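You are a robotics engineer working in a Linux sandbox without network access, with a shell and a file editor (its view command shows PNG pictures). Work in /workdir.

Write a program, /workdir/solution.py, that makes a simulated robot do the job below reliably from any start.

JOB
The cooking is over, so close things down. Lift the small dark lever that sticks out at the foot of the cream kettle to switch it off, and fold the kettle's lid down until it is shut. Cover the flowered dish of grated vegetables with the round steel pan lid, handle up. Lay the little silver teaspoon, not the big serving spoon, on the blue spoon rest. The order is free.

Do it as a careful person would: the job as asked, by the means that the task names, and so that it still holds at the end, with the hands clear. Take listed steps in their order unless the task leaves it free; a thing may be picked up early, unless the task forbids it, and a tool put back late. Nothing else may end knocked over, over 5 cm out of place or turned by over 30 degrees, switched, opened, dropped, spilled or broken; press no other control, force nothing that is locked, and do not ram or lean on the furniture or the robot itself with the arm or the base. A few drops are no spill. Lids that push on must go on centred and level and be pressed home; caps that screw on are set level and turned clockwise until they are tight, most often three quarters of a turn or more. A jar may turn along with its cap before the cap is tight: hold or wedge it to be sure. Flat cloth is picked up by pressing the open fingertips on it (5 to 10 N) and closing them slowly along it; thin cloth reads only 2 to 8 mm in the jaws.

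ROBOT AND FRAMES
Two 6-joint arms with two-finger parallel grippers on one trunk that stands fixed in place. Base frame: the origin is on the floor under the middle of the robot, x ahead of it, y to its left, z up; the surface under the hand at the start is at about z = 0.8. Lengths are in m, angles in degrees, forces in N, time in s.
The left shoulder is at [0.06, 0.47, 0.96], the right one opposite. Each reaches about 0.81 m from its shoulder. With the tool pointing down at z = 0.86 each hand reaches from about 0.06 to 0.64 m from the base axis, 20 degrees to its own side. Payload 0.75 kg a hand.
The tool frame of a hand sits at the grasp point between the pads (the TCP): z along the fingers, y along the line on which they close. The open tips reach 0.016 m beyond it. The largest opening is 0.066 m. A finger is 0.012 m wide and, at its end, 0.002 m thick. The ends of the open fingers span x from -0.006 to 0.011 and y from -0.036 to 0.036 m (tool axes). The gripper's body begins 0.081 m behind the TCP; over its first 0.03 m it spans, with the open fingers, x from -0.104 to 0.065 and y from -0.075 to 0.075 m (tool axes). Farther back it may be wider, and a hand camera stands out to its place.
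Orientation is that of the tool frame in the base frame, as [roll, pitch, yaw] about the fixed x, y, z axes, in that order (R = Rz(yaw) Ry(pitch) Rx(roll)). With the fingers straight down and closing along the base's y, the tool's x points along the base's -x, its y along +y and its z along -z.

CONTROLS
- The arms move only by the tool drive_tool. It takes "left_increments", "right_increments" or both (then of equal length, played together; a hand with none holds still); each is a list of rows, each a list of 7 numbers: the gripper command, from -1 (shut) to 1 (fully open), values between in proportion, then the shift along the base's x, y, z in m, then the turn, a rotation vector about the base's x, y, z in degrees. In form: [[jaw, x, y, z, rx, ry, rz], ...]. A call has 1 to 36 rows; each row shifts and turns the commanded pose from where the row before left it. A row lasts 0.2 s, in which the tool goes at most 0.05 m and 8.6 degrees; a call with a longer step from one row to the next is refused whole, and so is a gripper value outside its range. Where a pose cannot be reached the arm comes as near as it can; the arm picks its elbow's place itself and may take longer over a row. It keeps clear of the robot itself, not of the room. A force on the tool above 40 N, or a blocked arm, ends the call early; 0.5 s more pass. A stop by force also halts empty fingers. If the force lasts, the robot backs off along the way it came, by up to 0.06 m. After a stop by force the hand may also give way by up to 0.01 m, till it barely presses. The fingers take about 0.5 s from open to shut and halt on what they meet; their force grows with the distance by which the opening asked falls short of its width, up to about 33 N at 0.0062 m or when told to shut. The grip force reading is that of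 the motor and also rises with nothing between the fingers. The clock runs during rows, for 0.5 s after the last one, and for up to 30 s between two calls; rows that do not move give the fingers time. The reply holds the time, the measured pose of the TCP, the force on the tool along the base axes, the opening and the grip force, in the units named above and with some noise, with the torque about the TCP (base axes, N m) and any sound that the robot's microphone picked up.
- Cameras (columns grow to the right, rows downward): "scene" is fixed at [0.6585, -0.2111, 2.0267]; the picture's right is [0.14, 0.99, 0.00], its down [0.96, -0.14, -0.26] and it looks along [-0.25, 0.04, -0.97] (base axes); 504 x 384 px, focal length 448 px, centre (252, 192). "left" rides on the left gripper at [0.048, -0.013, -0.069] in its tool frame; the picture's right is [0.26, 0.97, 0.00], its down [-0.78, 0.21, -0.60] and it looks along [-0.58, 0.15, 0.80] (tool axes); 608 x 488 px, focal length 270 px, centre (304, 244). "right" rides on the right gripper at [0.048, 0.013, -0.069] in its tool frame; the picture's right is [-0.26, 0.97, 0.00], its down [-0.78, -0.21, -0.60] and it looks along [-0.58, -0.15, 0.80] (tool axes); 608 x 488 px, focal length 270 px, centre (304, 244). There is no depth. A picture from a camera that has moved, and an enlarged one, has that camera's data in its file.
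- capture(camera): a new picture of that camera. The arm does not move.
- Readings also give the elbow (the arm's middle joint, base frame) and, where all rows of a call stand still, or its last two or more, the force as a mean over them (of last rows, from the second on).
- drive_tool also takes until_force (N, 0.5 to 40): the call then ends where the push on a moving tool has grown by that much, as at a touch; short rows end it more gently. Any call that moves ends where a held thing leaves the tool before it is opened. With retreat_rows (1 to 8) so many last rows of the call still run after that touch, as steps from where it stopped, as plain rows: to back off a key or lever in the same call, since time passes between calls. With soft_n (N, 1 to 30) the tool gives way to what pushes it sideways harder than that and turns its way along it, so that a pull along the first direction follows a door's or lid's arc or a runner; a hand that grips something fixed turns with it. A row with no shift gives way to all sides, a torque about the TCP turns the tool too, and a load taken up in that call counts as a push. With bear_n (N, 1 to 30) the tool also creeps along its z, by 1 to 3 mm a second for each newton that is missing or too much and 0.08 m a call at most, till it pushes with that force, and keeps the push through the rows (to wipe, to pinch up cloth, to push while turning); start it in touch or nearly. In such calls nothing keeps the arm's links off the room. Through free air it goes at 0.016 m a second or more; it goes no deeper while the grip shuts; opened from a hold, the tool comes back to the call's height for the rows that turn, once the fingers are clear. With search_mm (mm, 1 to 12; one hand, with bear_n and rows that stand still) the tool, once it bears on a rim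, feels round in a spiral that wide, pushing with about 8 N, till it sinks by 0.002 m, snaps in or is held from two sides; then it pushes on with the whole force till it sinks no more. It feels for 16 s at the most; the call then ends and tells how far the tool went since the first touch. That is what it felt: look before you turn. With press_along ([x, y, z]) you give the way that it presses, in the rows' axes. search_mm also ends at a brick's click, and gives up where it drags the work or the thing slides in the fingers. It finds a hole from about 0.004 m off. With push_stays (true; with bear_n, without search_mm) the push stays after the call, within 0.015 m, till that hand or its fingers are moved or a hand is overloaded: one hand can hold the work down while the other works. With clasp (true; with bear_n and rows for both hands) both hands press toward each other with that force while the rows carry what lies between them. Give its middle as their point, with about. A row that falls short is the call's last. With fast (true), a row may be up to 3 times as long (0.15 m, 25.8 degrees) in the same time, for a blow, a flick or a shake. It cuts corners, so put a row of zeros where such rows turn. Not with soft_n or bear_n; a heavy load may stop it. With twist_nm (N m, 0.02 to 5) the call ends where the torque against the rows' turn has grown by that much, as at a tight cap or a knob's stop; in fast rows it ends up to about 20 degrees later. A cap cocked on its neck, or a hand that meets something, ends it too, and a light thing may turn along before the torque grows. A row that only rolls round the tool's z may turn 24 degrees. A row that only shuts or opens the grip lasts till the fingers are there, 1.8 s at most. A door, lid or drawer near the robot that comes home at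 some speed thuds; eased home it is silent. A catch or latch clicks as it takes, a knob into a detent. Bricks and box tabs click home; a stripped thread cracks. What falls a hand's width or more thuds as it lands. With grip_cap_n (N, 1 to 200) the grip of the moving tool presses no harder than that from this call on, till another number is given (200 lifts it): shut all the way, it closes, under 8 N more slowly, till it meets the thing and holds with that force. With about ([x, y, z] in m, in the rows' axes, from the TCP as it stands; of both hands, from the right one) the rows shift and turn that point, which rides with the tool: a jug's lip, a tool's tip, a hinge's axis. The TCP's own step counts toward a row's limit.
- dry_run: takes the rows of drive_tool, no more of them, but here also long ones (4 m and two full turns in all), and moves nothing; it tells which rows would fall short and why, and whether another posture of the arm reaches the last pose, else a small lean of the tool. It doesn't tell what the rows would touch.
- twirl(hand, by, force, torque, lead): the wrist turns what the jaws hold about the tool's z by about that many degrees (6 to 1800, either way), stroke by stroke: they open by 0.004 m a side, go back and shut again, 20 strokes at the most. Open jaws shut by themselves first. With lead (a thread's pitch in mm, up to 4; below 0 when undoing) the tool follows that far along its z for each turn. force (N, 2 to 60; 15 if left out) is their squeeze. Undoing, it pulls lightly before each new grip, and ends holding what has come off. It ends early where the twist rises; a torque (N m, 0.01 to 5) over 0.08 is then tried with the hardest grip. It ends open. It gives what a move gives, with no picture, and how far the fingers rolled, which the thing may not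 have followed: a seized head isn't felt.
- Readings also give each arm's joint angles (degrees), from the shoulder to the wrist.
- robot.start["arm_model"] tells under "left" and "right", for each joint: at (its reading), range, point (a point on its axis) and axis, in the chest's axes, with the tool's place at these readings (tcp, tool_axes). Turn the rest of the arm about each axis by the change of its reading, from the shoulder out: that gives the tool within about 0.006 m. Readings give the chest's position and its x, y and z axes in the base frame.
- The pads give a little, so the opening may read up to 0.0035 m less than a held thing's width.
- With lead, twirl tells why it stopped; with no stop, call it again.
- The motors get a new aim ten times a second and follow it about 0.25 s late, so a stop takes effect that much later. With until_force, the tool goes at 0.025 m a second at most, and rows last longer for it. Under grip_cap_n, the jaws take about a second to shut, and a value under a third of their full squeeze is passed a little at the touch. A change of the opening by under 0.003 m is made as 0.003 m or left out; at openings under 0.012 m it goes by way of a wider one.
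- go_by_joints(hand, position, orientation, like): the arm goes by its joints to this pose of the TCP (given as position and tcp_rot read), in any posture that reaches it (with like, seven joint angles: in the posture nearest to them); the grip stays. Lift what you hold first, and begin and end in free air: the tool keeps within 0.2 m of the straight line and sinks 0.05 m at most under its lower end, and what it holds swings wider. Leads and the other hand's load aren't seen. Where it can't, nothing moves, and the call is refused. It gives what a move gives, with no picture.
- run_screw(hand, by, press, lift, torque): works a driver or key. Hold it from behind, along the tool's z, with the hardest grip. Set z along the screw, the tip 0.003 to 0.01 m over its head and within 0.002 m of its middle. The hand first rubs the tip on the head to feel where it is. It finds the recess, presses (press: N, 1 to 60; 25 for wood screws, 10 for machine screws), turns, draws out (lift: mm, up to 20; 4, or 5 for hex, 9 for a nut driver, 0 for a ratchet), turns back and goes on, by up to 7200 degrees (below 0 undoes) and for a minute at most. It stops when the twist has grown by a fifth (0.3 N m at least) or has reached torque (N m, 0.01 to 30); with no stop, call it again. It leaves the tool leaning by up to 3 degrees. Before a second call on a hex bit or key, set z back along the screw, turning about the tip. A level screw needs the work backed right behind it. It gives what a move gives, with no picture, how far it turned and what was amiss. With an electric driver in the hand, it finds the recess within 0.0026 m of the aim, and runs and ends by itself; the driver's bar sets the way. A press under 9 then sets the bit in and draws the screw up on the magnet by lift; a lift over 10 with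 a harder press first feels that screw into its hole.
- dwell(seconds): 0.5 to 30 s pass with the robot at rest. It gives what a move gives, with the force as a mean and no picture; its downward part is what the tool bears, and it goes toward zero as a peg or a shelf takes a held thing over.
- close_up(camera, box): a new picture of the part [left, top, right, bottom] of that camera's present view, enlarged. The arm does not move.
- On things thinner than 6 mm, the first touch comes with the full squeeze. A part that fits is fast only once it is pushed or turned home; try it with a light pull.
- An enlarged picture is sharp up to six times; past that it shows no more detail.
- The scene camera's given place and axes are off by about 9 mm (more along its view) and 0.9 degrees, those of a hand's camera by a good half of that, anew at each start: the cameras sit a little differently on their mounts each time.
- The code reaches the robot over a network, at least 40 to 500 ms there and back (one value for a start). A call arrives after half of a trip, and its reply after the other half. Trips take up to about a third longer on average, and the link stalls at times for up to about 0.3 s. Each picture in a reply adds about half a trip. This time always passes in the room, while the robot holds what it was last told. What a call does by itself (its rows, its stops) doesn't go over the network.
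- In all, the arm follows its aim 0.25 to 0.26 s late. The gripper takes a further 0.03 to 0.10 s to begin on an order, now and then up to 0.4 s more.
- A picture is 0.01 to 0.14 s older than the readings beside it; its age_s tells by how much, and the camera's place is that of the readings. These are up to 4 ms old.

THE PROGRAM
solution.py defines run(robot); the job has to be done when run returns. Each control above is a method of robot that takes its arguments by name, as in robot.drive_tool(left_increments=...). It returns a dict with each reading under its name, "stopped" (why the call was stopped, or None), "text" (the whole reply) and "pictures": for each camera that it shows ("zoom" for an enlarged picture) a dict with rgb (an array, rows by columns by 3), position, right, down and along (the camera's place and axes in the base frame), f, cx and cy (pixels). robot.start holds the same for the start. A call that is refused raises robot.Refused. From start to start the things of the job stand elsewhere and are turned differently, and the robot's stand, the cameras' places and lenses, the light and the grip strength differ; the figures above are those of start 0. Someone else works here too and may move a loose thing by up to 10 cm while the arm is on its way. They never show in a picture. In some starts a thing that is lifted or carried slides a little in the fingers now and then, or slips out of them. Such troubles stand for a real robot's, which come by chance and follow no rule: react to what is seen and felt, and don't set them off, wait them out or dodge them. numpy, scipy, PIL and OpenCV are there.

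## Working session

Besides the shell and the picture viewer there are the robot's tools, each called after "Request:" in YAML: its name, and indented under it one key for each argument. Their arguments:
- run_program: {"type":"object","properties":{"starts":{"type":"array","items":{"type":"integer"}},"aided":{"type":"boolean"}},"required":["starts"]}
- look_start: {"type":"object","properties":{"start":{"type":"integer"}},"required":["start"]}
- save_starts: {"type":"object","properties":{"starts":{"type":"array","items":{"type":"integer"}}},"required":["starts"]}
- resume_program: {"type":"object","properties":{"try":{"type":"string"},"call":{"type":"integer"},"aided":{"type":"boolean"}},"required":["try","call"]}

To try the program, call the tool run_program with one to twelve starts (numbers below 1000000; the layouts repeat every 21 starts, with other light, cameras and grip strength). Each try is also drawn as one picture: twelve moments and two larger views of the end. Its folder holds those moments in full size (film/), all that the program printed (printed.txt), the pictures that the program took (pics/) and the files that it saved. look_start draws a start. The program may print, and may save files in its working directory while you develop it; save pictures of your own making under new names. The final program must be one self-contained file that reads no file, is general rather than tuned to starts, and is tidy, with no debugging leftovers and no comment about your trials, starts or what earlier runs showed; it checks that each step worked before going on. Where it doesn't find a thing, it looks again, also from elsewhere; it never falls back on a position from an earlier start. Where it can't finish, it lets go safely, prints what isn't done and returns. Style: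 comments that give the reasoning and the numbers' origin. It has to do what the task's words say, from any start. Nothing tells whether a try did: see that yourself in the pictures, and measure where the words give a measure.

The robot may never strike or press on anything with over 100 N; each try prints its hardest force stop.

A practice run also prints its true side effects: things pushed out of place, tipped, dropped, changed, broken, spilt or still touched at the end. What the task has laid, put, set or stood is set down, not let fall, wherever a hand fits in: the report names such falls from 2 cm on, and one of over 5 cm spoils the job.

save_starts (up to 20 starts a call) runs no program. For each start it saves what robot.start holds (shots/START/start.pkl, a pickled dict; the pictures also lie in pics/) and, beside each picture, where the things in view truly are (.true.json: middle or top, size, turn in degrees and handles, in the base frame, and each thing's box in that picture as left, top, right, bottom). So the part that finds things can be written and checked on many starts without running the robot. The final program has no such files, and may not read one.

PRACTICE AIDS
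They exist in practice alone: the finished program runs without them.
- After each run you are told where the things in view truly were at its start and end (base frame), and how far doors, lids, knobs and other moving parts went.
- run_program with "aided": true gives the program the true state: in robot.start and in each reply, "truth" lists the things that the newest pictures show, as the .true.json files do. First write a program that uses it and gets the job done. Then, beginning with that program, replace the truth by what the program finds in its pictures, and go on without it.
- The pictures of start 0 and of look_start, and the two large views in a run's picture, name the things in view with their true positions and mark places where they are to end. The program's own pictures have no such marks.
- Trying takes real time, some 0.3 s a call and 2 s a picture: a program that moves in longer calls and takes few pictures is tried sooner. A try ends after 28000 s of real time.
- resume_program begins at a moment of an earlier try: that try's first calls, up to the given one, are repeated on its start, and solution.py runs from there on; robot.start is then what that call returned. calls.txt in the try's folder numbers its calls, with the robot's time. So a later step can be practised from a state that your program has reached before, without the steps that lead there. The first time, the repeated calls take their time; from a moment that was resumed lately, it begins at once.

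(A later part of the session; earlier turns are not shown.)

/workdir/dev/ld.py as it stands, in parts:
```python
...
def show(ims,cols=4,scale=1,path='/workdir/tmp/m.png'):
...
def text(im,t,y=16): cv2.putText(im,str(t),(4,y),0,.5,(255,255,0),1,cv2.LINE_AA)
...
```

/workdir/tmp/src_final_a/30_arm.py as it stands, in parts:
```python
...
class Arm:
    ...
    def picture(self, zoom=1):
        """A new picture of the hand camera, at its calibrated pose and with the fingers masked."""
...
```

```bash
cd /workdir; wc -l dev/src/*; cat dev/src/00_head.py dev/src/50_job.py
```

```text
   31 dev/src/00_head.py
  152 dev/src/10_geom.py
  144 dev/src/20_map.py
   37 dev/src/25_scene.py
  280 dev/src/30_arm.py
  377 dev/src/40_find.py
   61 dev/src/42_solid.py
  106 dev/src/45_kettle.py
  312 dev/src/50_job.py
  538 dev/src/60_steps.py
 2038 total
"""Close the kitchen down: teaspoon on its rest, kettle off and shut, pan lid on the dish.

Everything is measured in one frame: the counter as the scene camera shows it.  The hand
camera finds its own place in that frame by matching the wood grain, which calibrates the
arm to about a millimetre.  The right arm does all the work.  Lengths are in m.
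"""
import collections
import contextlib
import copy
import functools
import itertools

import cv2
import numpy as np
from scipy.ndimage import map_coordinates
from scipy.optimize import least_squares, minimize
from scipy.spatial import cKDTree

TOP = 0.8                                    # height of the counter, from the task
UP = np.array([0.0, 0.0, 1.0])
FULL_OPENING = 0.066
# In the tool's axes.  The task gives the camera's place and the reach of the tips; their
# middle lies 0.0043 m along x, by the fingers' outline in the hand camera.
TIP = np.array([0.0043, 0.0, 0.016])
MOUNT = np.array([0.048, 0.013, -0.0685])


class Trouble(Exception):
    """A step did not work out; the message says how."""


# ---------------------------------------------------------------- the workplace

# The part of the counter that the right arm can work on, and a pose from which the arm
# hides none of it from the scene camera.
MIDDLE, EXTENT = np.array([0.52, -0.22, TOP]), (0.34, 0.52)
ASIDE = hand_pose([0.2, -0.7, 1.08], -45)
STAND = block((0.13, -0.6, 0.83), (0.17, 0.4, 0.835), 0.01)      # front edge of the robot's table
WIDE = 0.04                                  # clearance beyond which more does not count
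ROOMY = 0.025                                # clearance that is wanted on the way
LOADED_ROOM = 0.014                          # less with a load, which is carried low
OFF_EDGE = 0.05                              # how far in from the counter's edge a load is carried
NEEDED = ('kettle', 'dish', 'lid', 'rest', 'spoon')
# Over the emptier end of the counter; between them every joint turns by 15 degrees or more.
POSTURES = (hand_pose([0.33, -0.56, 0.97], 10, 5), hand_pose([0.40, -0.42, 0.94], -70, 20, 0),
            hand_pose([0.36, -0.42, 0.93], 75, 15, 0), hand_pose([0.30, -0.25, 0.97], 40, 15))
# Where the hand camera looks for what the scene camera has missed.  All but the last are at
# the counter's front edge, clear of the tall kettle, which may be the missing thing.
LOOKOUTS = [hand_pose([x, y, z], yaw, lean) for x, y, z, yaw, lean in (
    (0.22, -0.45, 1.1, 0, 0), (0.22, -0.24, 0.98, 10, 0), (0.22, -0.16, 1.05, 10, 24),
    (0.22, -0.06, 0.98, 30, 0), (0.48, -0.3, 1.0, 30, 0))]


def looked_at(pose):
    """The middle of what the camera of a nearly upright hand sees of the counter."""
    return at_height(pose, TOP) + 0.08 * heading(pose[5])


def facing(target, yaw):
    """A pose that shows a place at a slant of 32 degrees, and so under the dish's rim too.

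    The place falls in the top 26 degrees of the picture, which the fingers leave free.
    """
    return hand_pose(at_height(target, TOP + 0.25) - 0.12 * heading(yaw), yaw, 24)


def front_edge(view):
    """The x at which the counter begins: the first row of a raster that is half wood."""
    raster = grid(MIDDLE, (0.4, 0.3), 0.003)
    return raster[np.argmax(view.sample(wood(view), raster).mean(1) > 0.5), 0, 0]


def find_clutter(view, solids):
    """Points on whatever stands on the counter besides the known solids.

    One picture tells no heights.  Small things (a sponge) are taken as 0.035 m high,
    large ones (the hob) as 0.09 m, which is what they measure from the side.
    """
    step = 0.005
    raster = grid(MIDDLE + 0.01 * UP, np.add(EXTENT, 0.05), step)
    bare = np.uint8(view.sample(wood(view), raster) > 0.3)
    # The counter begins at its front edge; before that lies the floor.
    counter = np.zeros_like(bare)
    boards = cv2.findNonZero(cv2.morphologyEx(bare, cv2.MORPH_OPEN, np.ones((7, 7))))
    if boards is not None:
        cv2.fillConvexPoly(counter, cv2.convexHull(np.vstack([boards, boards + [0, len(bare)]])), 1)
    other = cv2.erode(counter, np.ones((3, 3))) & (1 - bare) & view.without(*solids).sees(raster)
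    other = cv2.morphologyEx(other, cv2.MORPH_OPEN, np.ones((5, 5)))
    count, labels = cv2.connectedComponents(other)
    warm, heights = view.sample(hues(view)[1], raster), np.zeros(other.shape)
    for label in range(1, count):
        blob = np.uint8(labels == label)
        wider = cv2.dilate(blob, np.ones((5, 5))) > 0
        # Glare also greys the wood, but it fades out gently, where a thing has an edge.
        if np.percentile(warm[wider & (blob == 0)], 75) - np.median(warm[blob > 0]) > 0.2:
            if blob.sum() * step ** 2 < 0.012:
                heights[blob > 0] = 0.035
            else:
                heights[cv2.dilate(blob, np.ones((9, 9))) > 0] = 0.09        # knobs stand out by 0.02 m
    levels = (0.005, 0.02, 0.035, 0.055, 0.075, 0.09)
    return np.vstack([raster[heights >= z] + (z - 0.01) * UP for z in levels])


def roomiest(options, rooms, enough, least=0.003):
    """The first option with enough room, else the roomiest; rooms(option) yields its clearances."""
    best = None
    for option in options:
        found = enough
        for room in rooms(option):
            found = min(found, room)
            if found <= least:
                break
        else:
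            best, least = option, found
            if least >= enough:
                break
    if best is None:
        raise Trouble('the hand finds no room')
    mark('room', room=float(least))  # DEV
    return best


class Workplace:
    """What is where, and how the hand gets about without touching it."""

    def __init__(self, robot):
        self.robot = robot
        self.arm = Arm(robot)
        self.things = {}
        self.clutter = np.zeros((0, 3))
        self.load = np.zeros((0, 3))          # the carried thing, from the tips in tool axes
        self.way_back = []                    # poses by which it can be put down again
        self.map = self.view = self.edge = None
        self.missing = set(NEEDED)
        self.lever_lifted = self.flap_pushed = False
        self.attempt = 0                      # how often the present step has been tried before

    # -- keeping clear

    def solids(self, *but):
        """The convex parts of all things but the named ones."""
        return [thing.points(part) for name, thing in self.things.items() if name not in but
                for part in ([SOLIDS[name]] if name != 'kettle' else
                             [part for part, _ in kettle_parts(thing.is_open)])]

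    def obstacles(self, *but):
        return cKDTree(np.vstack([self.arm.in_map(STAND), self.clutter] + self.solids(*but)))

    def room(self, poses, obstacles, ends=(), opening=None, load=None):
        """How far hand, load and forearm stay from the obstacles on a way; -1 if out of reach.

        Close to 'ends', poses at which a way has to begin or end, it can't be much roomier
        than they are; that is not held against it.
        """
        arm, rows = self.arm, between([poses[0], *poses], 0.075)
        route = arm.route(rows)
        if route is None:
            return -1.0
        solid = np.vstack([hand_solid(arm.opening if opening is None else opening),
                           self.load if load is None else load])
        least = WIDE
        for pose, joints in zip(rows, route):
            axes, (elbow, wrist) = hand_axes(pose), np.degrees(joints[[2, 4]])
            room = min(obstacles.query(pose[:3] + solid @ axes.T, distance_upper_bound=WIDE)[0].min(),
                       obstacles.query(np.linspace(*arm.bones(joints)[1:], 8))[0].min() - FOREARM_RADIUS,
                       # The counter's height is known twice as well as the obstacles' places.
                       2 * ((GRIPPER - TIP) @ axes[2] + pose[2] - TOP).min(),
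                       # A straight elbow or wrist can't follow, and an elbow folded to 165
                       # degrees brings the hand to the robot's body; both count as a lack of room.
                       (elbow - 25) / 1600, (wrist - 5) / 700, (158 - elbow) / 700)
            if all(room < there - 0.004 + 0.2 * np.linalg.norm((pose - end) * ([1] * 3 + [0.002] * 3))
                   for end, there in ends):
                least = min(least, room)
        return least

    def way(self, start, goal, obstacles, **hand):
        """The shortest way between two poses that is roomy, else the roomiest."""
        ends = [(pose, self.room([pose], obstacles, **hand)) for pose in (start, goal)]
        if ends[1][1] == -1:
            raise Trouble('the place is out of reach')
        # It may leave either end upward, toward the shoulder or away from it.
        stops = [shifted(pose, rise * UP + inward * heading(bearing(self.arm.chain.shoulder - pose[:3])))
                 for pose in (start, goal)
                 for rise in (0, 0.025, 0.08, 0.2) for inward in (0, 0.08, 0.16, -0.06)]
        last, loaded = len(stops) // 2, len(hand.get('load', self.load)) > 0
        if loaded:
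            # A long load may have to pass a narrow place first and turn afterwards.
            stops += [np.r_[stop[:3], start[3:]] for stop in stops[last:last + 8]]

        @functools.lru_cache(None)
        def leg(a, b):
            return self.room([stops[a], stops[b]], obstacles, ends, **hand)

        def rooms(pair):
            if loaded:
                # What slips from the fingers should neither fall far nor off the counter.
                rise = max(stops[i][2] for i in pair) - max(start[2], goal[2])
                outside = min(start[0], goal[0], self.edge + OFF_EDGE) - min(stops[i][0] for i in pair)
                yield max(0.0155 - 0.05 * rise - 0.3 * max(outside, 0), 0.0055)
            yield from (leg(0, pair[0]), leg(pair[1], last))
            yield leg(*pair)

        def length(pair):
            places = np.array([stops[i][:3] for i in (0, *pair, last)]) * [1, 1, 3]
            return np.linalg.norm(np.diff(places, axis=0), axis=1).sum()

        pairs = sorted(itertools.product(range(last), range(last, len(stops))), key=length)
        a, b = roomiest(pairs, rooms, LOADED_ROOM if loaded else ROOMY, 0.005)
        return [stops[i] for i in dict.fromkeys((a, b, last)) if i]

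    def travel(self, goal, but=(), speed=0.15, within=None):
        self.arm.move(*self.way(self.arm.pose, goal, self.obstacles(*but)), speed=speed, within=within)

    def has_way(self, goal, **hand):
        try:
            return bool(self.way(self.arm.pose, goal, self.obstacles(), **hand))
        except Trouble:
            return False

    def visit(self, goal):
        """Whether the hand got to a pose that can be done without."""
        try:
            self.travel(goal)
        except Trouble:
            return False
        return True

    # -- looking

    def from_above(self, centre, reach, detail=0.0008):
        """The scene camera's view, with what the arm hides masked out."""
        shoulder, elbow, wrist = self.arm.bones(self.arm.joints)
        tip, axes = self.arm.placed(self.arm.joints)
        hand = [tip + (part - TIP) @ axes.T for part in GRIPPER_PARTS + [fingers(self.arm.opening)]]
        limbs = [rod(a, b, FOREARM_RADIUS + 0.01) for a, b in ((shoulder, elbow), (elbow, wrist))]
        return scene_view(self.robot, centre, reach, detail).without(*hand, *limbs)

    def find(self, names, view, centre, reach):
        """Look for these things in a view, and strike those that it shows off the missing ones."""
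        things = self.things
        finders = {'kettle': lambda: find_kettle(view, centre, reach, maybe_shut=self.flap_pushed),
                   'dish': lambda: find_dish(view, centre, reach),
                   'stirrer': lambda: find_stirrer(view, centre, reach),
                   'lid': lambda: find_lid(self.under_stirrer(view), centre, reach, things.get('dish')),
                   'rest': lambda: find_rest(view, centre, reach),
                   'spoon': lambda: find_spoon(self.open_ground(view), centre, reach)}
        for name, finder in finders.items():
            self.enter(name, name in names and finder())
        if 'dish' in names and 'lid' not in self.missing and is_raised(things['lid']):
            # A centred lid leaves only 0.005 m of the rim, so the mask must not be wider than the lid.
            self.enter('dish', find_dish_under(view, things['lid'], things['dish'], -0.003))

    def enter(self, name, found):
        # Before the counter's edge there are only the floor and the robot's table.
        if found and found.place[0] > self.edge - 0.01:
            self.things[name] = found
            self.missing.discard(name)

    def under_stirrer(self, view):
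        """The view without the wooden spoon, whose handle reaches out over the lid."""
        stirrer = self.things.get('stirrer')
        return view.without(stirrer.points(SOLIDS['stirrer'] * [1, 0.7, 1])) if stirrer else view

    def open_ground(self, view):
        """The view without what kettle, dish and lid hide, and what is beyond the arm's 0.81 m."""
        ground = grid(MIDDLE, np.add(EXTENT, 0.08), 0.02).reshape(-1, 3)
        ground = ground[(np.linalg.norm(ground - self.arm.chain.shoulder, axis=1) < 0.81)
                        & ((ground - view.place) @ view.axes[:, 2] > 0.05)]
        view = view.without(*self.solids('spoon', 'rest', 'stirrer', *self.missing))
        view.free -= view.without(ground).free
        return view

    def survey(self):
        """With the arm aside, find all things from above."""
        view = self.view = scene_view(self.robot, MIDDLE, EXTENT, 0.0011)
        if self.map is None:
            self.map, self.edge = CounterMap([view], MIDDLE, np.add(EXTENT, 0.06)), front_edge(view)
        self.missing = set(NEEDED)
        self.find(self.missing | {'stirrer'}, view, MIDDLE, EXTENT)
        self.clutter = find_clutter(view, self.solids('stirrer'))
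        mark('survey', view=view, things=copy.deepcopy(self.things), missing=set(self.missing), errors=self.arm.errors)  # DEV

    def seek(self):
        """Look for the missing things with the hand camera: where they last were, then all over."""
        if self.missing:
            self.arm.set_opening(FULL_OPENING)
        poses = [facing(thing.place, yaw) for name, thing in self.things.items() if name in self.missing
                 for yaw in (10, 55, -30)]
        for pose in poses + LOOKOUTS:
            if not self.missing or 'kettle' in self.missing and pose is LOOKOUTS[-1]:
                break
            if self.visit(pose):
                self.look()
                view = self.arm.picture(zoom=1.9)              # the most that four close-ups give
                self.find(self.missing.copy(), view, looked_at(pose), 0.25)
                mark('seek', view=view, things=copy.deepcopy(self.things), missing=set(self.missing))  # DEV
                self.clutter = find_clutter(self.view, self.solids('stirrer'))

    def place_view(self, joints, view):
        """Refine the calibration with a hand camera's view; returns it at its best pose."""
        arm = self.arm
        known = len(arm.sightings)
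        # Uncalibrated, the camera may be 8 degrees and 0.07 m off; each sighting narrows that.
        tilt, shift = (8, 0.07) if known == 0 else (4, 0.03) if known < 3 else (0, 0)
        match, seen, information = self.map.locate(view.moved(*arm.camera(joints)), tilt, shift)
        # A true match correlates at 0.7 to 0.95, a false one under 0.6.
        mark('match', match=float(match))  # DEV
        if match > 0.7:
            arm.learn(joints, seen, information)
        return view.moved(*arm.camera(joints))

    def look(self):
        return self.place_view(self.arm.joints, self.arm.picture())

    def over_map(self, pose):
        """The pose, moved inward till the scene camera sees the ground that the hand's does.

        It keeps room for one more step, as the uncalibrated arm may be that far off.
        """
        obstacles, step = self.obstacles(), np.array([0, 0.03, 0.003])
        while (self.view.sees(circle(looked_at(pose), 0.15)).mean() < 0.9
               and self.room([shifted(pose, step), shifted(pose, 2 * step)], obstacles) > 0.9 * WIDE):
            pose = shifted(pose, step)
        return pose

    def calibrate(self):
        """Look at the counter from unlike postures, till three or more views match the map."""
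        arm = self.arm
        for nudge in ([0, 0, 0], [0.02, -0.05, 0.03], [-0.03, 0.03, 0.05]):
            shots = []
            for pose in POSTURES:
                if self.visit(self.over_map(shifted(pose, nudge))):
                    shots.append((arm.joints, arm.picture()))
            if len(shots) > 1 and not arm.sightings:
                views = [view for _, view in shots]
                arm.mount = find_mount(views, arm.lens, arm.opening)
                arm.gains = arm.gains * light_gains(*views)
            for shot in shots:
                self.place_view(*shot)
            if len(arm.sightings) >= 3:
                return
        raise Trouble('the hand camera does not find its place over the counter')
```

```bash
cd /workdir; cat dev/src/60_steps.py
```

```text
# ---------------------------------------------------------------- picking up and setting down

LOOK_THROUGH = 0.03          # an opening that lets the hand camera see what it comes to


def held(name, grip):
    """A thing's solid as seen from the tips, in the tool's axes."""
    return (SOLIDS[name] - grip[:3]) @ hand_axes(grip)


def outline_stays(place, name, outline):
    """Whether the hand camera shows a thing where it was; a good view also refines its place.

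    A thing that has fallen onto another has no outline to go by, as its height is unsure;
    it is taken where the view from above has it.
    """
    thing, view = place.things[name], place.look()
    if outline is None:
        return True
    seen = outline.fit(view.without(*place.solids('spoon', 'rest', 'lid', 'stirrer')), thing, partly=True)
    mark('pick', name=name, score=seen.score, d=seen.place - thing.place, yaw=seen.yaw - thing.yaw, tip=place.arm.tip, view=view)  # DEV
    # A thing fits with about 0.8 where it lies, 0.4 in a flat view, bare counter with 0.1.
    if seen.score < 0.25 or gap(seen.place, thing.place) > 0.015:
        return False
    if seen.score > 0.65:
        place.things[name] = Sighted(seen.place, seen.yaw)
    return True


def come_down(place, name, grip, opening, stays):
    """Bring the tips to a thing, asking stays() at each stage whether it is still there."""
    def look():
        if not stays():
            raise Trouble('the %s is no longer where it was' % name)

    arm = place.arm
    arm.set_opening(max(opening, LOOK_THROUGH))
    place.travel(backed(place.things[name].pose(grip), 0.05), within=0.003)
    # Creeping is for free air; the last stretch is short enough to come out right.
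    for distance, within in ((0.02, 0.0015), (0.0, 0.003)):
        look()
        if arm.order != opening:
            arm.set_opening(opening)
        arm.move(backed(place.things[name].pose(grip), distance), speed=0.04, within=within)
    look()


def pick_up(place, name, grip, opening, stays):
    arm = place.arm
    come_down(place, name, grip, opening, stays)
    arm.set_opening(0.0)
    mark('grip', name=name, opening=arm.opening, tip=arm.tip - place.things[name].pose(grip)[:3])  # DEV
    check_hold(place, name)
    place.load, place.way_back = held(name, grip), [arm.pose]


def check_hold(place, name):
    # Empty jaws read 0; the spoon's handle and the lid's strap read 0.005.
    if place.arm.opening < 0.001:
        raise Trouble('the %s is not in the hand' % name)


def slides():
    """Shifts along the counter, from none up, to get a thing out from under what hangs over it."""
    return [np.zeros(3)] + [distance * heading(way) for distance in (0.02, 0.035, 0.05, 0.07, 0.09)
                            for way in range(0, 360, 20)]


def set_down(place, seat, wider=0.013):
    """Lower the load to a pose and open by that much.  No creeping here: it would press ever harder."""
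    arm = place.arm
    arm.move(seat, speed=0.03)
    if arm.tip[2] > seat[2] + 0.005:
        arm.move(seat)
    mark('down', view=arm.picture(), tip=arm.tip - seat[:3], force=arm.reply['right_contact_force'])  # DEV
    arm.set_opening(arm.opening + wider)
    place.load, place.way_back = np.zeros((0, 3)), []
    arm.move(backed(arm.pose, 0.045), speed=0.06)


# ---------------------------------------------------------------- the teaspoon

SPOON_OPENING = 0.02
# Places along the spoon to grip it at, and the tips' height there.  The first is its balance,
# where the handle arches 0.01 m off the counter; at the last it is only 0.004 m high.
STATIONS = np.array([[0.003, 0, 0.004], [-0.015, 0, 0.004], [0.018, 0, 0.004], [-0.035, 0, 0.001]])
SPOON_CARRY = 0.042          # of its foot over the counter: the rest's rim is 0.028 m high
IN_REST = np.array([0.01, -0.003, 0.011])       # its foot on the rest's floor


def depths_in_rest(place, points):
    """How far these points of the spoon lie within the rest's outline, seen from above."""
    left, right = np.split(np.float32(place.things['rest'].points(REST.edge)[:, :2]), 2)
    rim = np.vstack([left, right[::-1]])
    points = place.things['spoon'].points(points)
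    return np.array([cv2.pointPolygonTest(rim, (x, y), True) for x, y, _ in points])


def spoon_plans(spoon, rest, stations):
    """(grip, seat) pairs, the plainest first: bowl in bowl, and with an upright hand.

    The hand leans along the spoon to keep clear of what stands near, or at the first
    station, where the fingers get under the handle, even across it.
    """
    along = [(0, 0)] + [(lean, way) for lean in (12, 24, 35) for way in (0, 180)]
    across = [(lean, way) for lean in (12, 24, 33, 42) for way in (90, 270, 45, 135, 225, 315)]
    for station, leans in [(station, along) for station in stations] + [(stations[0], across)]:
        for reverse, (lean, way) in itertools.product((0, 180), leans):
            tip = station + 0.006 * np.sin(np.radians(lean)) * UP
            pairs = [(yaw, wrap(rest.yaw + reverse - spoon.yaw) + more)
                     for yaw in wrap(spoon.yaw, 180) + np.array([-180, 0, 180]) for more in (-360, 0, 360)]
            # The wrist is in the middle of its range at a yaw of 45 degrees there, of 20 at the rest.
            for yaw, swing in sorted(pairs, key=lambda p: max(abs(p[0] - 45), abs(p[0] + p[1] - 20))):
                if abs(yaw - 45) < 170 and abs(yaw + swing - 20) < 170:
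                    yield (hand_pose(tip, yaw - spoon.yaw, lean, way),
                           Sighted(rest.points(IN_REST), spoon.yaw + swing))


def spoon_plan(place, stations, *ignored):
    """The grip and the seat that leave the hand room."""
    spoon, rest = place.things['spoon'], place.things['rest']
    obstacles = place.obstacles('spoon', *ignored), place.obstacles('spoon', 'rest')

    def rooms(plan):
        for thing, others in zip((spoon, plan[1]), obstacles):
            pose = thing.pose(plan[0])
            yield place.room([backed(pose, 0.05), pose], others, opening=SPOON_OPENING)
        yield WIDE * place.has_way(backed(spoon.pose(plan[0]), 0.05), opening=LOOK_THROUGH)

    return roomiest(spoon_plans(spoon, rest, stations), rooms, 0.01, 0.004)


def risen(pose):
    """The hand drawn back along its fingers till the spoon is at the height for carrying."""
    return backed(pose, -SPOON_CARRY / hand_axes(pose)[2, 2])


def inland(place, pose, slide):
    """No room for a slide that ends near the counter's edge, where the spoon could fall."""
    return WIDE if slide[0] >= 0 or pose[0] + slide[0] > place.edge + OFF_EDGE else 0


def spoon_slide(place, pose):
    """The shortest slide of the gripped spoon after which nothing hangs over it."""
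    others = place.obstacles('spoon')
    ends = [(pose, place.room([pose], others))]

    def rooms(slide):
        slid = shifted(pose, slide)
        yield inland(place, pose, slide)
        yield place.room([slid, risen(slid)], others)
        yield place.room([pose, slid], others, ends)

    return roomiest(slides(), rooms, 0.009, 0)


def spoon_lift(place, pose):
    """The pose that the spoon is lifted to: where there is room, in from the counter's edge."""
    raised, others = risen(pose), place.obstacles('spoon')
    for inward in np.arange(place.edge + OFF_EDGE - raised[0], 0.003, -0.01):
        if place.room([pose, shifted(raised, [inward, 0, 0])], others) > LOADED_ROOM:
            return shifted(raised, [inward, 0, 0])
    return raised


def spoon_touches(spoon):
    """Poses of the shut hand with the tips' lower edge in the spoon's bowl or on its other end."""
    for lean, x, way in itertools.product((10, 25, 38, 50), (0.05, -0.056), range(0, 360, 30)):
        # The tips are 0.01 m wide, and both places lie 0.003 m over the counter.
        tip = np.array([x, 0, 0.003]) + 0.005 * hand_axes(hand_pose(UP, way + 180, lean, way))[:, 0]
        for yaw in wrap(spoon.yaw + way, 180) + np.array([0, 180, -180]):
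            yield hand_pose(tip, yaw - spoon.yaw, lean, way)


def draw_spoon_out(place):
    """Where the hand has no room to grip the spoon, press on an end and draw it into the open."""
    arm, spoon, others = place.arm, place.things['spoon'], place.obstacles('spoon')

    def touch_rooms(touch):
        pose = spoon.pose(touch)
        yield place.room([backed(pose, 0.05), pose], others, opening=0)
        yield WIDE * place.has_way(backed(pose, 0.05), opening=LOOK_THROUGH)

    touch = roomiest(spoon_touches(spoon), touch_rooms, 0.01)
    pose, far_end = spoon.pose(touch), spoon.points([-touch[0], 0, 0])

    def slide_rooms(slide):
        # The spoon trails behind the tips; its middle is to end with 0.035 m free all round.
        end = at_height(pose[:3] + slide, TOP)
        middle = end + abs(touch[0]) * heading(bearing(far_end - end))
        yield min(inland(place, pose, slide), WIDE * (gap(end, far_end) > gap(pose, far_end)))
        yield others.query(np.linspace(middle, middle + 0.1 * UP, 10))[0].min()
        yield 4 * place.room([pose, shifted(pose, slide)], others, opening=0)

    slide = roomiest(slides(), slide_rooms, 0.035, 0.01)
    mark('plan', grip=touch, draw=True)  # DEV
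    mark('slide', slide=slide)  # DEV
    # Once shut, the fingers hide the spoon.
    come_down(place, 'spoon', touch, 0.0, lambda: arm.order == 0 or outline_stays(place, 'spoon', SPOON))
    # A second for the light push to build up, then 0.03 m a second at most.
    arm.drive([np.r_[-1, np.zeros(6)]] * 5 + [np.r_[-1, slide / 15, 0, 0, 0]] * 15,
              bear_n=4, press_along=[0, 0, -1])
    mark('drawn', tip=arm.tip - pose[:3], text=arm.reply['text'][:0])  # DEV
    arm.move(backed(arm.pose, 0.045), speed=0.06)


def lay_spoon(place):
    arm, rest = place.arm, place.things['rest']
    on_rim = np.mean(depths_in_rest(place, SPOON.edge) > 0.003) > 0.15
    try:
        grip, seat = spoon_plan(place, STATIONS)
    except Trouble:
        if not on_rim:
            return draw_spoon_out(place)
        # It has fallen across the rest's rim and too little sticks out: take it on the rest's floor.
        place.things['spoon'].place[2] = TOP + 0.009
        grip, seat = spoon_plan(place, [STATIONS[depths_in_rest(place, STATIONS).argmax()]], 'rest')
    mark('plan', grip=grip, seat=seat, across=on_rim, spoon=place.things['spoon'])  # DEV
    pick_up(place, 'spoon', grip, SPOON_OPENING,
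            lambda: outline_stays(place, 'spoon', None if on_rim else SPOON))
    # On the rest's rim, a slide would drag the rest along.
    slide = np.zeros(3) if on_rim else spoon_slide(place, arm.pose)
    mark('slide', slide=slide)  # DEV
    if slide.any():
        arm.move(shifted(arm.pose, slide + 0.001 * UP), speed=0.04)
    raised = spoon_lift(place, arm.pose)
    place.way_back = [raised, arm.pose]
    arm.move(raised, speed=0.06)
    check_hold(place, 'spoon')
    mark('lifted', view=arm.picture())  # DEV
    above = shifted(seat.pose(grip), (SPOON_CARRY - IN_REST[2]) * UP)
    place.travel(above, but=['spoon'], speed=0.1, within=0.002)
    check_hold(place, 'spoon')
    view = place.look()
    seen = REST.fit(view, rest, partly=True)
    mark('rest', score=seen.score, d=seen.place - rest.place, yaw=seen.yaw - rest.yaw, view=view)  # DEV
    if seen.score < 0.5 or gap(seen.place, rest.place) > 0.02:
        raise Trouble('the rest is no longer where it was')
    set_down(place, seat.pose(grip))


def spoon_laid(place):
    """The rest bears the spoon: its balance lies well within the rim, and its bowl is over it too."""
    if place.missing & {'spoon', 'rest'}:
        return False
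    balance, bowl = depths_in_rest(place, [STATIONS[0], SPOON_BOWL])
    return balance > 0.008 and bowl > 0


# ---------------------------------------------------------------- the kettle's lever and lid

LEVER_OPENING = 0.012        # both tips fit under the paddle


def lever_way(lamp, yaw, lean):
    """Poses before the lever, near it, under its paddle, and with the paddle lifted.

    The paddle ends 0.0145 m before the lamp and rises by 0.013 m.  Only the upper corners of
    the tips go under it: any deeper, the fingers' sloping backs would push the kettle.
    """
    stages = ((0.055, 0.03, 12), (0.032, -0.02, 0), (0.014, -0.02, 0), (0.0135, -0.006, 0))
    return [hand_pose(lamp - back * heading(yaw) + rise * UP, yaw, lean - less)
            for back, rise, less in stages]


def lift_lever(place):
    arm, kettle = place.arm, place.things['kettle']
    lamp, others = find_lamp(place.view, kettle), place.obstacles('kettle')
    lamp = kettle.points(LAMP) if lamp is None else lamp
    ahead = wrap(kettle.yaw + LEVER_BEARING - 180)
    yaw, lean = roomiest(
        ((ahead + off, lean) for lean in (50, 42) for off in (0, -12, 12, -25, 25)),
        lambda way: [place.room(lever_way(lamp, *way), others, opening=LEVER_OPENING)], 0.008)
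    mark('plan', yaw=yaw, lean=lean, lamp=lamp - kettle.points(LAMP))  # DEV
    arm.set_opening(FULL_OPENING)
    place.travel(lever_way(lamp, yaw, lean)[0], within=0.003)
    view = place.look()
    seen = find_lamp(view, kettle)
    if seen is not None:
        # The view from above tells best how far off the lamp is, this one its side and height.
        ray = seen - view.place
        seen = view.place + ray * gap(lamp, view.place) / gap(seen, view.place)
        mark('seen', d=seen - lamp)  # DEV
        lamp = seen
    elif place.lever_lifted:
        return
    elif place.attempt == 0:
        raise Trouble('the lamp does not show where the lever was')
    # If the paddle slid off the tips before, they go 0.002 m deeper each time.
    before, near, under, lifted = lever_way(lamp + 0.002 * place.attempt * heading(yaw), yaw, lean)
    arm.set_opening(LEVER_OPENING)
    arm.move(near, speed=0.06, within=0.0015)
    try:
        arm.move(under, speed=0.03)
        mark('under', tip=(arm.tip - lamp) @ turn(np.radians(yaw) * UP))  # DEV
        for _ in range(3):
            arm.move(lifted, speed=0.02)
            mark('up', tip=(arm.tip - lamp) @ turn(np.radians(yaw) * UP), heard=arm.reply.get('heard'))  # DEV
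            if 'click' in str(arm.reply.get('heard')):
                break
    finally:
        # The way out is level, whatever happened: going up would tip the kettle.
        arm.move(shifted(arm.pose, -0.03 * heading(yaw) - 0.002 * UP), before, speed=0.06)
    arm.set_opening(FULL_OPENING)
    if find_lamp(place.look(), kettle) is not None:
        raise Trouble('the lamp still shines')
    place.lever_lifted = True


def lever_off(place):
    return place.lever_lifted and find_lamp(place.view, place.things['kettle']) is None


def flap_way(kettle, yaw, lean):
    """The tips' way behind the lid as it folds down: beside its knob, which would catch them."""
    def at(angle, off):
        return Sighted(kettle.place, wrap(kettle.yaw)).pose(
            hand_pose(swung(np.array([0.012, 0.032, 0.223 + off]), angle), yaw, lean))

    angles = np.linspace(WIDE_OPEN, 0, 7)
    return [at(angles[0], 0.04)] + [at(angle, 0) for angle in angles] + [at(0, 0.04)]


def fold_flap(place):
    arm, kettle, others = place.arm, place.things['kettle'], place.obstacles('kettle')
    hand = roomiest(itertools.product((-20, -35, 0), (45, 55, 62, 70)),
                    lambda hand: [place.room(flap_way(kettle, *hand), others, opening=0.004)], ROOMY)
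    mark('plan', hand=hand)  # DEV
    way = flap_way(kettle, *hand)
    arm.set_opening(0.004)
    place.travel(way[0], within=0.003)
    seen = find_kettle(place.from_above(kettle.place, 0.25, 0.0015), kettle.place, 0.12, maybe_shut=False)
    mark('kettle', seen=seen, d=seen and seen.place - kettle.place)  # DEV
    if seen and gap(seen.place, kettle.place) > 0.02 and place.attempt < 2:
        raise Trouble('the kettle is no longer where it was')
    arm.move(*way[1:-1], speed=0.05)
    mark('pressed', tip=arm.tip - way[-2][:3], heard=arm.reply.get('heard'))  # DEV
    arm.move(way[-1], speed=0.06)
    place.flap_pushed = True


def flap_shut(place):
    return 'kettle' not in place.missing and not place.things['kettle'].is_open


# ---------------------------------------------------------------- the pan lid

LID_OPENING = 0.045
LID_CARRY = 0.07             # of its rim over the counter: the dish is 0.05 m high


def lid_grips(lid, shoulder):
    """Grips on the middle of the strap, over the lid's balance, leaning along the strap."""
    outward = bearing(lid.place - shoulder)
    yaw = outward + wrap(lid.yaw - outward, 180) - lid.yaw
    askew = wrap(outward - lid.yaw - yaw)
    ways = yaw + np.array([0, 10, askew / 2, askew])
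    for way, lean in itertools.product(ways, (38, 45, 30, 52, 58, 20, 0)):
        fingers_way = hand_axes(hand_pose(UP, yaw, lean, way))[:, 2]
        yield hand_pose(0.031 * UP + 0.011 * fingers_way, yaw, lean, way)


def over(lid, grip, centre, swing=0):
    """The hand's pose that carries the lid level over a place, turned by 'swing'."""
    return Sighted(at_height(centre, TOP + LID_CARRY), lid.yaw + swing).pose(grip)


def lid_lifts(lid, grip):
    """Ways to lift the lid, as poses after sliding and after lifting."""
    for slide in slides():
        yield [shifted(lid.pose(grip), slide + 0.003 * UP), over(lid, grip, lid.place + slide)]


def lid_plan(place):
    """(grip, swing on the way, pose after sliding, pose after lifting)."""
    lid, dish = place.things['lid'], place.things['dish']
    others, but_dish = place.obstacles('lid'), place.obstacles('lid', 'dish')
    clutter = place.obstacles(*place.things)
    grips = list(lid_grips(lid, place.arm.chain.shoulder))

    @functools.lru_cache(None)
    def approach(which):
        pose = lid.pose(grips[which])
        return place.room([backed(pose, 0.05), pose], others, opening=LID_OPENING)

    def grip_rooms(option):
        which, swing = option
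        goal = over(lid, grips[which], dish.place, swing)
        # The hand's camera must stay over the dish's rim, 0.005 m above the lid's foot.
        yield ((GRIPPER - TIP) @ hand_axes(goal)[2]).min() + grips[which][2] - 0.005
        yield approach(which)
        yield place.room([goal, shifted(goal, (ON_DISH - LID_CARRY) * UP)], but_dish, opening=LID_OPENING)
        yield place.room([over(lid, grips[which], lid.place), goal], clutter, opening=0.005)

    options = itertools.product(range(len(grips)), (0, -20, 20, -40, 40, -60, 60))
    which, swing = roomiest(options, grip_rooms, 0.018)
    grip, lifts = grips[which], lid_lifts(lid, grips[which])
    if is_raised(lid):
        # It lies on the dish, which a slide would drag along.
        return grip, swing, *next(lifts)
    hand = dict(opening=0.005, load=held('lid', grip))
    return grip, swing, *roomiest(lifts, lambda lift: [place.room(lift, others, **hand)], 0.02)


def lid_stays(place, lid):
    """From close by, the grey hob may hide the lid's outline; then its grooves decide, from above."""
    mark('grooves', view=(v := place.under_stirrer(place.from_above(lid.place, 0.1))), seen=(s := fit_grooves(v, lid, 0.01)), d=s.place - lid.place)  # DEV
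    if outline_stays(place, 'lid', None if is_raised(lid) else LID):
        return True
    seen = fit_grooves(place.under_stirrer(place.from_above(lid.place, 0.1)), lid, 0.01)
    return seen.score > 0.12 and gap(seen.place, lid.place) < 0.004


def cover_dish(place):
    arm, lid, dish = place.arm, place.things['lid'], place.things['dish']
    grip, swing, slid, raised = lid_plan(place)
    mark('plan', grip=grip, swing=swing, slide=(slid - lid.pose(grip))[:3])  # DEV
    # A look on the way in, with the arm stretched as it will be, calibrates it for that reach.
    lookout = hand_pose(lid.place - 0.18 * heading(bearing(lid.place - arm.chain.shoulder)) + 0.16 * UP,
                        lid.pose(grip)[5], 20)
    if place.room([lookout], place.obstacles()) > ROOMY and place.visit(lookout):
        place.look()
    pick_up(place, 'lid', grip, LID_OPENING, lambda: lid_stays(place, lid))
    arm.move(shifted(arm.pose, 0.003 * UP), slid, speed=0.04)
    place.way_back = [raised, slid]
    arm.move(raised, speed=0.06)
    for _ in range(4):
        check_hold(place, 'lid')
        goal = over(lid, grip, dish.place, swing)
        place.travel(goal, but=['lid', 'dish'], speed=0.1, within=0.003)
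        foot = Sighted(arm.tip - goal[:3] + at_height(dish.place, TOP + LID_CARRY))
        view = place.from_above(dish.place + ON_DISH * UP, 0.17)
        # The lid may have slid in the fingers; where the hand hides its grooves, it is taken not to have.
        seen = best_of([fit_grooves(view, foot, 0.025)], 0.15) or foot
        slip = seen.place - foot.place
        mark('over', above=copy.deepcopy(view), view=arm.picture(), slip=slip, seen=seen, opening=arm.opening)  # DEV
        found = find_dish_under(view, seen, dish, 0.004)
        mark('dish', found=found, d=found and found.place - dish.place)  # DEV
        if not found or gap(found.place, dish.place) < 0.01:
            break
        dish = place.things['dish'] = found
    else:
        raise Trouble('the dish does not stay put')
    check_hold(place, 'lid')
    if gap(slip, np.zeros(3)) > 0.003:
        arm.move(shifted(goal, -slip), speed=0.04, within=0.002)
    set_down(place, shifted(goal, (ON_DISH - LID_CARRY) * UP - slip), wider=0.04)


def dish_covered(place):
    if place.missing & {'lid', 'dish'}:
        return False
    return gap(place.things['lid'].place, place.things['dish'].place) < 0.01


# ---------------------------------------------------------------- the whole job

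# What is to hold at the end, its check, the step for it and the things that this needs.
# The spoon goes first, as it may lie in the way to the lever.  The lever goes before the
# kettle's lid, as the shut kettle would come to the boil and switch itself off.
Step = collections.namedtuple('Step', 'aim done act needs')
STEPS = (Step('the teaspoon on the rest', spoon_laid, lay_spoon, frozenset({'spoon', 'rest'})),
         Step('the kettle switched off', lever_off, lift_lever, frozenset({'kettle'})),
         Step("the kettle's lid shut", flap_shut, fold_flap, frozenset({'kettle'})),
         Step('the dish covered', dish_covered, cover_dish, frozenset({'lid', 'dish'})))
TRIES = 6


def let_go(place):
    """After trouble: put back what is still held, or else draw the hand off what it has lost."""
    arm = place.arm
    if place.way_back and arm.opening > 0.001:
        above, seat = place.way_back[0], place.way_back[-1]
        try:
            place.travel(above, but=['spoon', 'lid'], speed=0.1)
            set_down(place, seat)
        except Trouble:
            # No way back: down till it touches, here.  15 N is clear of the joints' friction.
            with contextlib.suppress(Trouble):
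                arm.drive([[-1, 0, 0, min(seat[2] - arm.tip[2], 0) / 12, 0, 0, 0]] * 12, until_force=15)
            arm.set_opening(arm.opening + 0.013)
    place.load, place.way_back = np.zeros((0, 3)), []
    away = backed(arm.pose, 0.04)
    if place.room([away], place.obstacles('spoon', 'lid')) > 0.005:
        with contextlib.suppress(Trouble):
            arm.move(away, speed=0.06)


def stand_aside(place):
    """Clear the view; where there is no roomy way, first rise and draw in toward the shoulder."""
    arm = place.arm
    for _ in range(3):
        if place.visit(ASIDE):
            return
        inward = heading(bearing(arm.chain.shoulder - arm.tip))
        arm.move(shifted(arm.pose, 0.03 * UP + 0.02 * inward), speed=0.04)
    raise Trouble('the hand finds no way aside')


def work(place):
    """Do the first step that is not done, look at the outcome, and so on."""
    tries = collections.Counter()
    # The hand starts higher than all on the counter, and is clear of it before it sinks.
    place.arm.move(hand_pose([0.27, -0.45, 1.1], 0), ASIDE, speed=0.2)
    place.survey()
    place.calibrate()
    while True:
        place.seek()
        doable = [step for step in STEPS if not step.done(place) and tries[step] < TRIES]
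        if not doable:
            return stand_aside(place)
        step = doable[0]
        place.attempt = tries[step]
        tries[step] += 1
        mark('step', aim=step.aim)  # DEV
        if step.needs & place.missing:
            print('%s: not found: %s' % (step.aim, ', '.join(sorted(step.needs & place.missing))))
            tries[step] += 2                 # each search is long, and much like the one before
        else:
            try:
                step.act(place)
            except Trouble as trouble:
                print('%s: %s' % (step.aim, trouble))
                mark('trouble', t=str(trouble)[:90])  # DEV
                let_go(place)
        stand_aside(place)
        place.survey()


def run(robot):
    place = Workplace(robot)
    try:
        work(place)
    except Trouble as trouble:
        print('Giving up:', trouble)
    for step in STEPS:
        if step.needs & place.missing or not step.done(place):
            print('Not done:', step.aim)
```

```bash
cd /workdir; cat dev/src/30_arm.py; cat > tmp/v1.py <<'E'
import sys; sys.path.insert(0,'/workdir/dev')
from rp import *
d='runs/033_start1018/pics/'
ims=[]
for n in ('046','050','053','075','079','082','103','107','109'):
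    p=picture(d+n+'_right.png'); im=p['rgb']; text(im,n+' '+str(np.round(p['position'],3))); ims.append(im)
show(ims,3,0.8)
E
python3 tmp/v1.py
```

```text
# ---------------------------------------------------------------- the arm

def read_axes(reply):
    roll, pitch, yaw = np.radians(reply['right_tcp_rot'])
    return turn([0, 0, yaw]) @ turn([0, pitch, 0]) @ turn([roll, 0, 0])


class Chain:
    """Kinematics of the right arm as its readings have it, for the fingertips."""

    def __init__(self, start):
        model = start['arm_model']['right']
        self.used = [i for i, (low, high) in enumerate(model['range']) if high > low]
        chest, frame = np.array(start['chest position']), np.array(start['chest axes']).T
        self.zero = np.radians(model['at'])[self.used]
        self.limits = np.radians(model['range'])[self.used]
        self.points = chest + np.array(model['point'])[self.used] @ frame.T
        axes = np.array(model['axis'])[self.used] @ frame.T
        self.axes = axes / np.linalg.norm(axes, axis=1, keepdims=True)
        self.tool = upright(frame @ np.array(model['tool_axes']).T)
        self.tip = chest + frame @ model['tcp'] + self.tool @ TIP
        self.shoulder = self.points[1]

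    def forward(self, joints):
        """(tip, tool axes, points on the joints, axes of the joints)."""
        rotation, shift, points, axes = np.eye(3), np.zeros(3), [], []
        for point, axis, angle in zip(self.points, self.axes, joints - self.zero):
            points.append(rotation @ point + shift)
            axes.append(rotation @ axis)
            rotation = rotation @ turn(axis * angle)
            shift = points[-1] - rotation @ point
        return rotation @ self.tip + shift, rotation @ self.tool, np.array(points), np.array(axes)

    def inverse(self, tip, tool, joints):
        """Joints for that pose, by Newton steps from the given ones; None if out of reach."""
        for _ in range(40):
            place, axes, points, spins = self.forward(joints)
            miss = np.r_[tip - place, turn_vector(tool @ axes.T)]
            if np.abs(miss).max() < 2e-5:
                return joints
            jacobian = np.vstack([np.cross(spins, place - points).T, spins.T])
            step = np.linalg.solve(jacobian.T @ jacobian + 1e-6 * np.eye(6), jacobian.T @ miss)
            joints = joints + step * min(1, 0.3 / np.abs(step).max())
        return None


def finger_edges(view, camera, opening):
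    """Pixels along the outline of both fingertips, and the normals that point off them.

    The corners and slopes are those of the fingers in the hand camera's pictures.
    """
    along = np.linspace(0.1, 0.9, 12)[:, None]
    pixels, normals = [], []
    for side in (-1, 1):
        outer, near, far = np.array([[0.0092, side * (opening / 2 + 0.0024), TIP[2]],
                                     [0.0092, side * opening / 2, TIP[2]],
                                     [-0.0006, side * opening / 2, TIP[2]]])
        for a, b in ((outer + 0.03 * np.array([0.203, side * 0.43, -1]), outer), (near, far),
                     (far, far + 0.03 * np.array([-0.36, side * 0.1, -1]))):
            line = view.project(a + along * (b - a) - camera[..., None, :])
            run = line[..., -1:, :] - line[..., :1, :]
            run *= side / np.linalg.norm(run, axis=-1, keepdims=True)
            pixels.append(line)
            normals.append(np.broadcast_to(run[..., ::-1] * [-1, 1], line.shape))
    return np.concatenate(pixels, -2), np.concatenate(normals, -2)


def find_mount(views, lens, opening):
    """Where the hand camera really sits, from the outline of the open fingers.

    The fingers are black and stay put, so the brightest of several views shows them
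    against a light ground.  The mount may be a centimetre or more from the given one.
    """
    image = blur(np.max([v.rgb.max(-1) for v in views], 0), 1)
    view = views[0].moved(np.zeros(3), lens)
    offsets = np.arange(-0.015, 0.0151, 0.0015)
    mounts = MOUNT + np.array(list(itertools.product(offsets, repeat=3)))
    pixels, normals = finger_edges(view, mounts, opening)
    soft = np.log(blur(image, 2) + 15)
    inside, outside = pick(soft, pixels - 5 * normals), pick(soft, pixels + 5 * normals)
    mount = mounts[np.argmax(np.mean(np.minimum(outside - inside, 0.7) - 0.5 * inside, 1))]
    for reach in (8, 4, 3):
        pixels, normals = finger_edges(view, mount, opening)
        across = np.arange(-reach, reach + 0.1, 0.25)
        probes = pixels[:, None] + across[:, None] * normals[:, None]
        rise = pick(image, probes + normals[:, None]) - pick(image, probes - normals[:, None])
        edges, clear = pixels + across[rise.argmax(1), None] * normals, rise.max(1) > 15
        mount = least_squares(
            lambda m: np.r_[clear * np.sum((finger_edges(view, m, opening)[0] - edges) * normals, 1),
                            (m - MOUNT) / 0.01], mount, loss='soft_l1', x_scale=1e-3).x
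    return mount


class Arm:
    """The right arm, moved and read in the frame of the counter's map."""

    # Spread of what is calibrated: six joint offsets (the task says 2 to 6 degrees at the
    # hand); the map's shift, turn and scale, from the scene camera's 9 mm and 0.9 degrees;
    # and the hand camera's turn on its mount, a good half of that.
    SPREAD = np.array([0.04] * 6 + [0.02] * 3 + [0.015] * 3 + [0.012] + [0.008] * 3)
    PIVOT = np.array([0.45, -0.2, TOP])

    def __init__(self, robot):
        self.robot = robot
        self.chain = Chain(robot.start)
        self.errors = np.zeros(len(self.SPREAD))
        self.sightings = []
        self.mount, self.gains = MOUNT, np.ones(3, np.float32)
        self.lens = read_axes(robot.start).T @ View(robot.start['pictures']['right']).axes
        self.play = np.zeros(6)
        self.order = FULL_OPENING
        self.note(robot.start)

    def note(self, reply):
        """Take over the readings; the pose is read finer than the joints, so refine them."""
        self.reply = reply
        self.opening = reply['right_width']
        joints = np.radians(reply['right_joint angles'])[self.chain.used]
        axes = read_axes(reply)
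        finer = self.chain.inverse(reply['right_position'] + axes @ TIP, axes, joints)
        self.joints = joints if finer is None or np.abs(finer - joints).max() > 0.05 else finer

    # -- where the hand truly is

    def in_map(self, points, errors=None):
        """Points of the base frame in the map."""
        errors = self.errors if errors is None else errors
        return self.PIVOT + errors[6:9] + (1 + errors[12]) * (points - self.PIVOT) @ turn(errors[9:12]).T

    def placed(self, joints, errors=None):
        """Tip and tool axes in the map at these readings."""
        errors = self.errors if errors is None else errors
        tip, axes, _, _ = self.chain.forward(joints + errors[:6])
        return self.in_map(tip, errors), turn(errors[9:12]) @ axes

    def camera(self, joints, errors=None):
        errors = self.errors if errors is None else errors
        tip, axes = self.placed(joints, errors)
        axes = axes @ turn(errors[13:])
        return tip + axes @ (self.mount - TIP), axes @ self.lens

    def bones(self, joints):
        """Shoulder, elbow and wrist in the map."""
        return self.in_map(self.chain.forward(joints + self.errors[:6])[2][[1, 2, 4]])

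    @property
    def tip(self):
        return self.placed(self.joints)[0]

    @property
    def pose(self):
        # The joints tell roughly how far round the hand is, beyond half a turn too.
        waist, _, _, forearm, wrist, roll = self.joints
        return pose_of(*self.placed(self.joints), np.degrees(waist - roll - forearm * np.cos(wrist)))

    def misfit(self, sighting, errors):
        joints, seen, whiten = sighting
        place, axes = self.camera(joints, errors)
        return whiten @ np.r_[place - seen.place, turn_vector(axes @ seen.axes.T)]

    def learn(self, joints, seen, information):
        """Fit the arm's errors to all poses at which the hand camera has found itself."""
        # No fit of rigid links is better than about 1 mm and a quarter of a degree.
        floor = np.diag([0.001] * 3 + [0.004] * 3) ** 2
        spread = np.linalg.inv(information + np.eye(6)) + floor
        self.sightings.append((joints, seen, np.linalg.inv(np.linalg.cholesky(spread))))
        self.errors = least_squares(
            lambda e: np.concatenate([self.misfit(s, e) for s in self.sightings] + [e / self.SPREAD]),
            self.errors, x_scale=self.SPREAD, loss='soft_l1', f_scale=2.5).x

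    def picture(self, zoom=1):
        """A new picture of the hand camera, at its calibrated pose and with the fingers masked."""
        view = View(self.robot.capture(camera='right')['pictures']['right'])
        if zoom > 1:
            view = enlarged(self.robot, 'right', view, np.argwhere(view.free.T), zoom)
        view.rgb = balanced(view.rgb, self.gains)
        wedges = [[[x, side * (self.opening / 2 + y), z]
                   for xs, ys, z in (((-0.003, 0.012), (-0.002, 0.005), 0.018),
                                     ((-0.03, 0.026), (-0.002, 0.036), -0.058))
                   for x in xs for y in ys] for side in (-1, 1)]
        return view.moved(self.mount, self.lens).without(*wedges).moved(*self.camera(self.joints))

    # -- planning

    def joints_for(self, pose, near):
        """Readings at which the hand has that pose, or None where the arm can't hold it."""
        errors = self.errors
        back = turn(errors[9:12]).T
        tip = self.PIVOT + back @ (pose[:3] - self.PIVOT - errors[6:9]) / (1 + errors[12])
        joints = self.chain.inverse(tip, back @ hand_axes(pose), near + errors[:6])
        if joints is None:
            return None
        joints = joints - errors[:6]
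        room = np.minimum(joints - self.chain.limits[:, 0], self.chain.limits[:, 1] - joints)
        return joints if room.min() > np.radians(3) else None

    def route(self, poses, joints=None):
        """Joints for each of a series of poses, or None if one is out of reach."""
        if joints is None:
            # Start from a middling posture: turned to the place, elbow up, hand down.
            way = bearing(poses[0][:3] - self.chain.shoulder)
            joints = np.radians([way, 20, 90, 0, 70, way - poses[0][5]])
        route = []
        for pose in poses:
            joints = self.joints_for(pose, joints)
            if joints is None:
                return None
            route.append(joints)
        return route

    # -- moving

    def friction(self, joints):
        """How far each joint trails its command; the shoulder's grows with its load."""
        reach = gap(self.chain.forward(joints)[0], self.chain.shoulder)
        return np.radians([0.12, 0.35 + 1.2 * reach, 0.42, 0.18, 0.18, 0.18])

    def commanded(self, joints):
        tip, axes, _, _ = self.chain.forward(joints + self.play)
        return tip - axes @ TIP, axes

    def drive(self, rows, **options):
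        try:
            reply = self.robot.drive_tool(right_increments=np.array(rows, float).tolist(), **options)
        except self.robot.Refused as refusal:
            raise Trouble('the move was refused: %s' % refusal)
        self.note(reply)
        if reply['stopped'] or 'out of reach' in reply['text']:
            self.play = np.zeros(6)
            raise Trouble((reply['stopped'] or 'the arm fell short').split(';')[0])

    def follow(self, route, extra=0.0, patience=2):
        """Drive through these readings, leading each joint by its friction.

        The rows start from where the hand is read to be, so whatever else holds it off
        its command (sag, a load) is carried along and needs no model.
        """
        jaw = 2 * self.order / FULL_OPENING - 1
        joints, rows = self.joints, []
        place, axes = self.commanded(joints)
        for goal in route:
            band = self.friction(goal)
            self.play = np.clip(self.play + 8 * (goal - joints) + extra, -band, band)
            joints = goal
            next_place, next_axes = self.commanded(joints + extra)
            step = np.r_[next_place - place, np.degrees(turn_vector(next_axes @ axes.T))]
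            parts = int(np.ceil(max(np.linalg.norm(step[:3]) / 0.048, np.linalg.norm(step[3:]) / 8.4, 1)))
            rows += [np.r_[jaw, step / parts]] * parts
            place, axes = next_place, next_axes
        rows.append(np.r_[jaw, np.zeros(6)])
        try:
            for first in range(0, len(rows), 36):
                self.drive(rows[first:first + 36])
        except Trouble as trouble:
            # With the elbow nearly straight, the joints' friction alone can read as 40 N.
            if not patience or 'force' not in str(trouble) or self.joints[2] > np.radians(70):
                raise
            reached = np.argmin(np.abs(route - self.joints).max(1))
            self.follow(route[reached:], patience=patience - 1)

    def move(self, *poses, speed=0.15, within=None):
        """Go through the poses; with 'within', creep on till the tips are that near."""
        route = self.route(between((self.pose,) + poses, speed), self.joints)
        if route is None:
            raise Trouble('the way is out of reach')
        self.follow(route)
        stuck = np.zeros(6, bool)
        for _ in range(5 if within else 0):
            if np.linalg.norm(self.tip - poses[-1][:3]) < within:
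                break
            before, miss = self.joints, route[-1] - self.joints
            # A joint that did not answer a small step is still inside its friction.
            self.follow(route[-1:], stuck * np.sign(miss) * np.radians(0.15))
            stuck = (np.abs(self.joints - before) < 0.3 * np.abs(miss)) & (np.abs(miss) > np.radians(0.1))

    def set_opening(self, opening, **options):
        self.order = opening
        self.drive([np.r_[2 * opening / FULL_OPENING - 1, np.zeros(6)]] * 2, **options)
```

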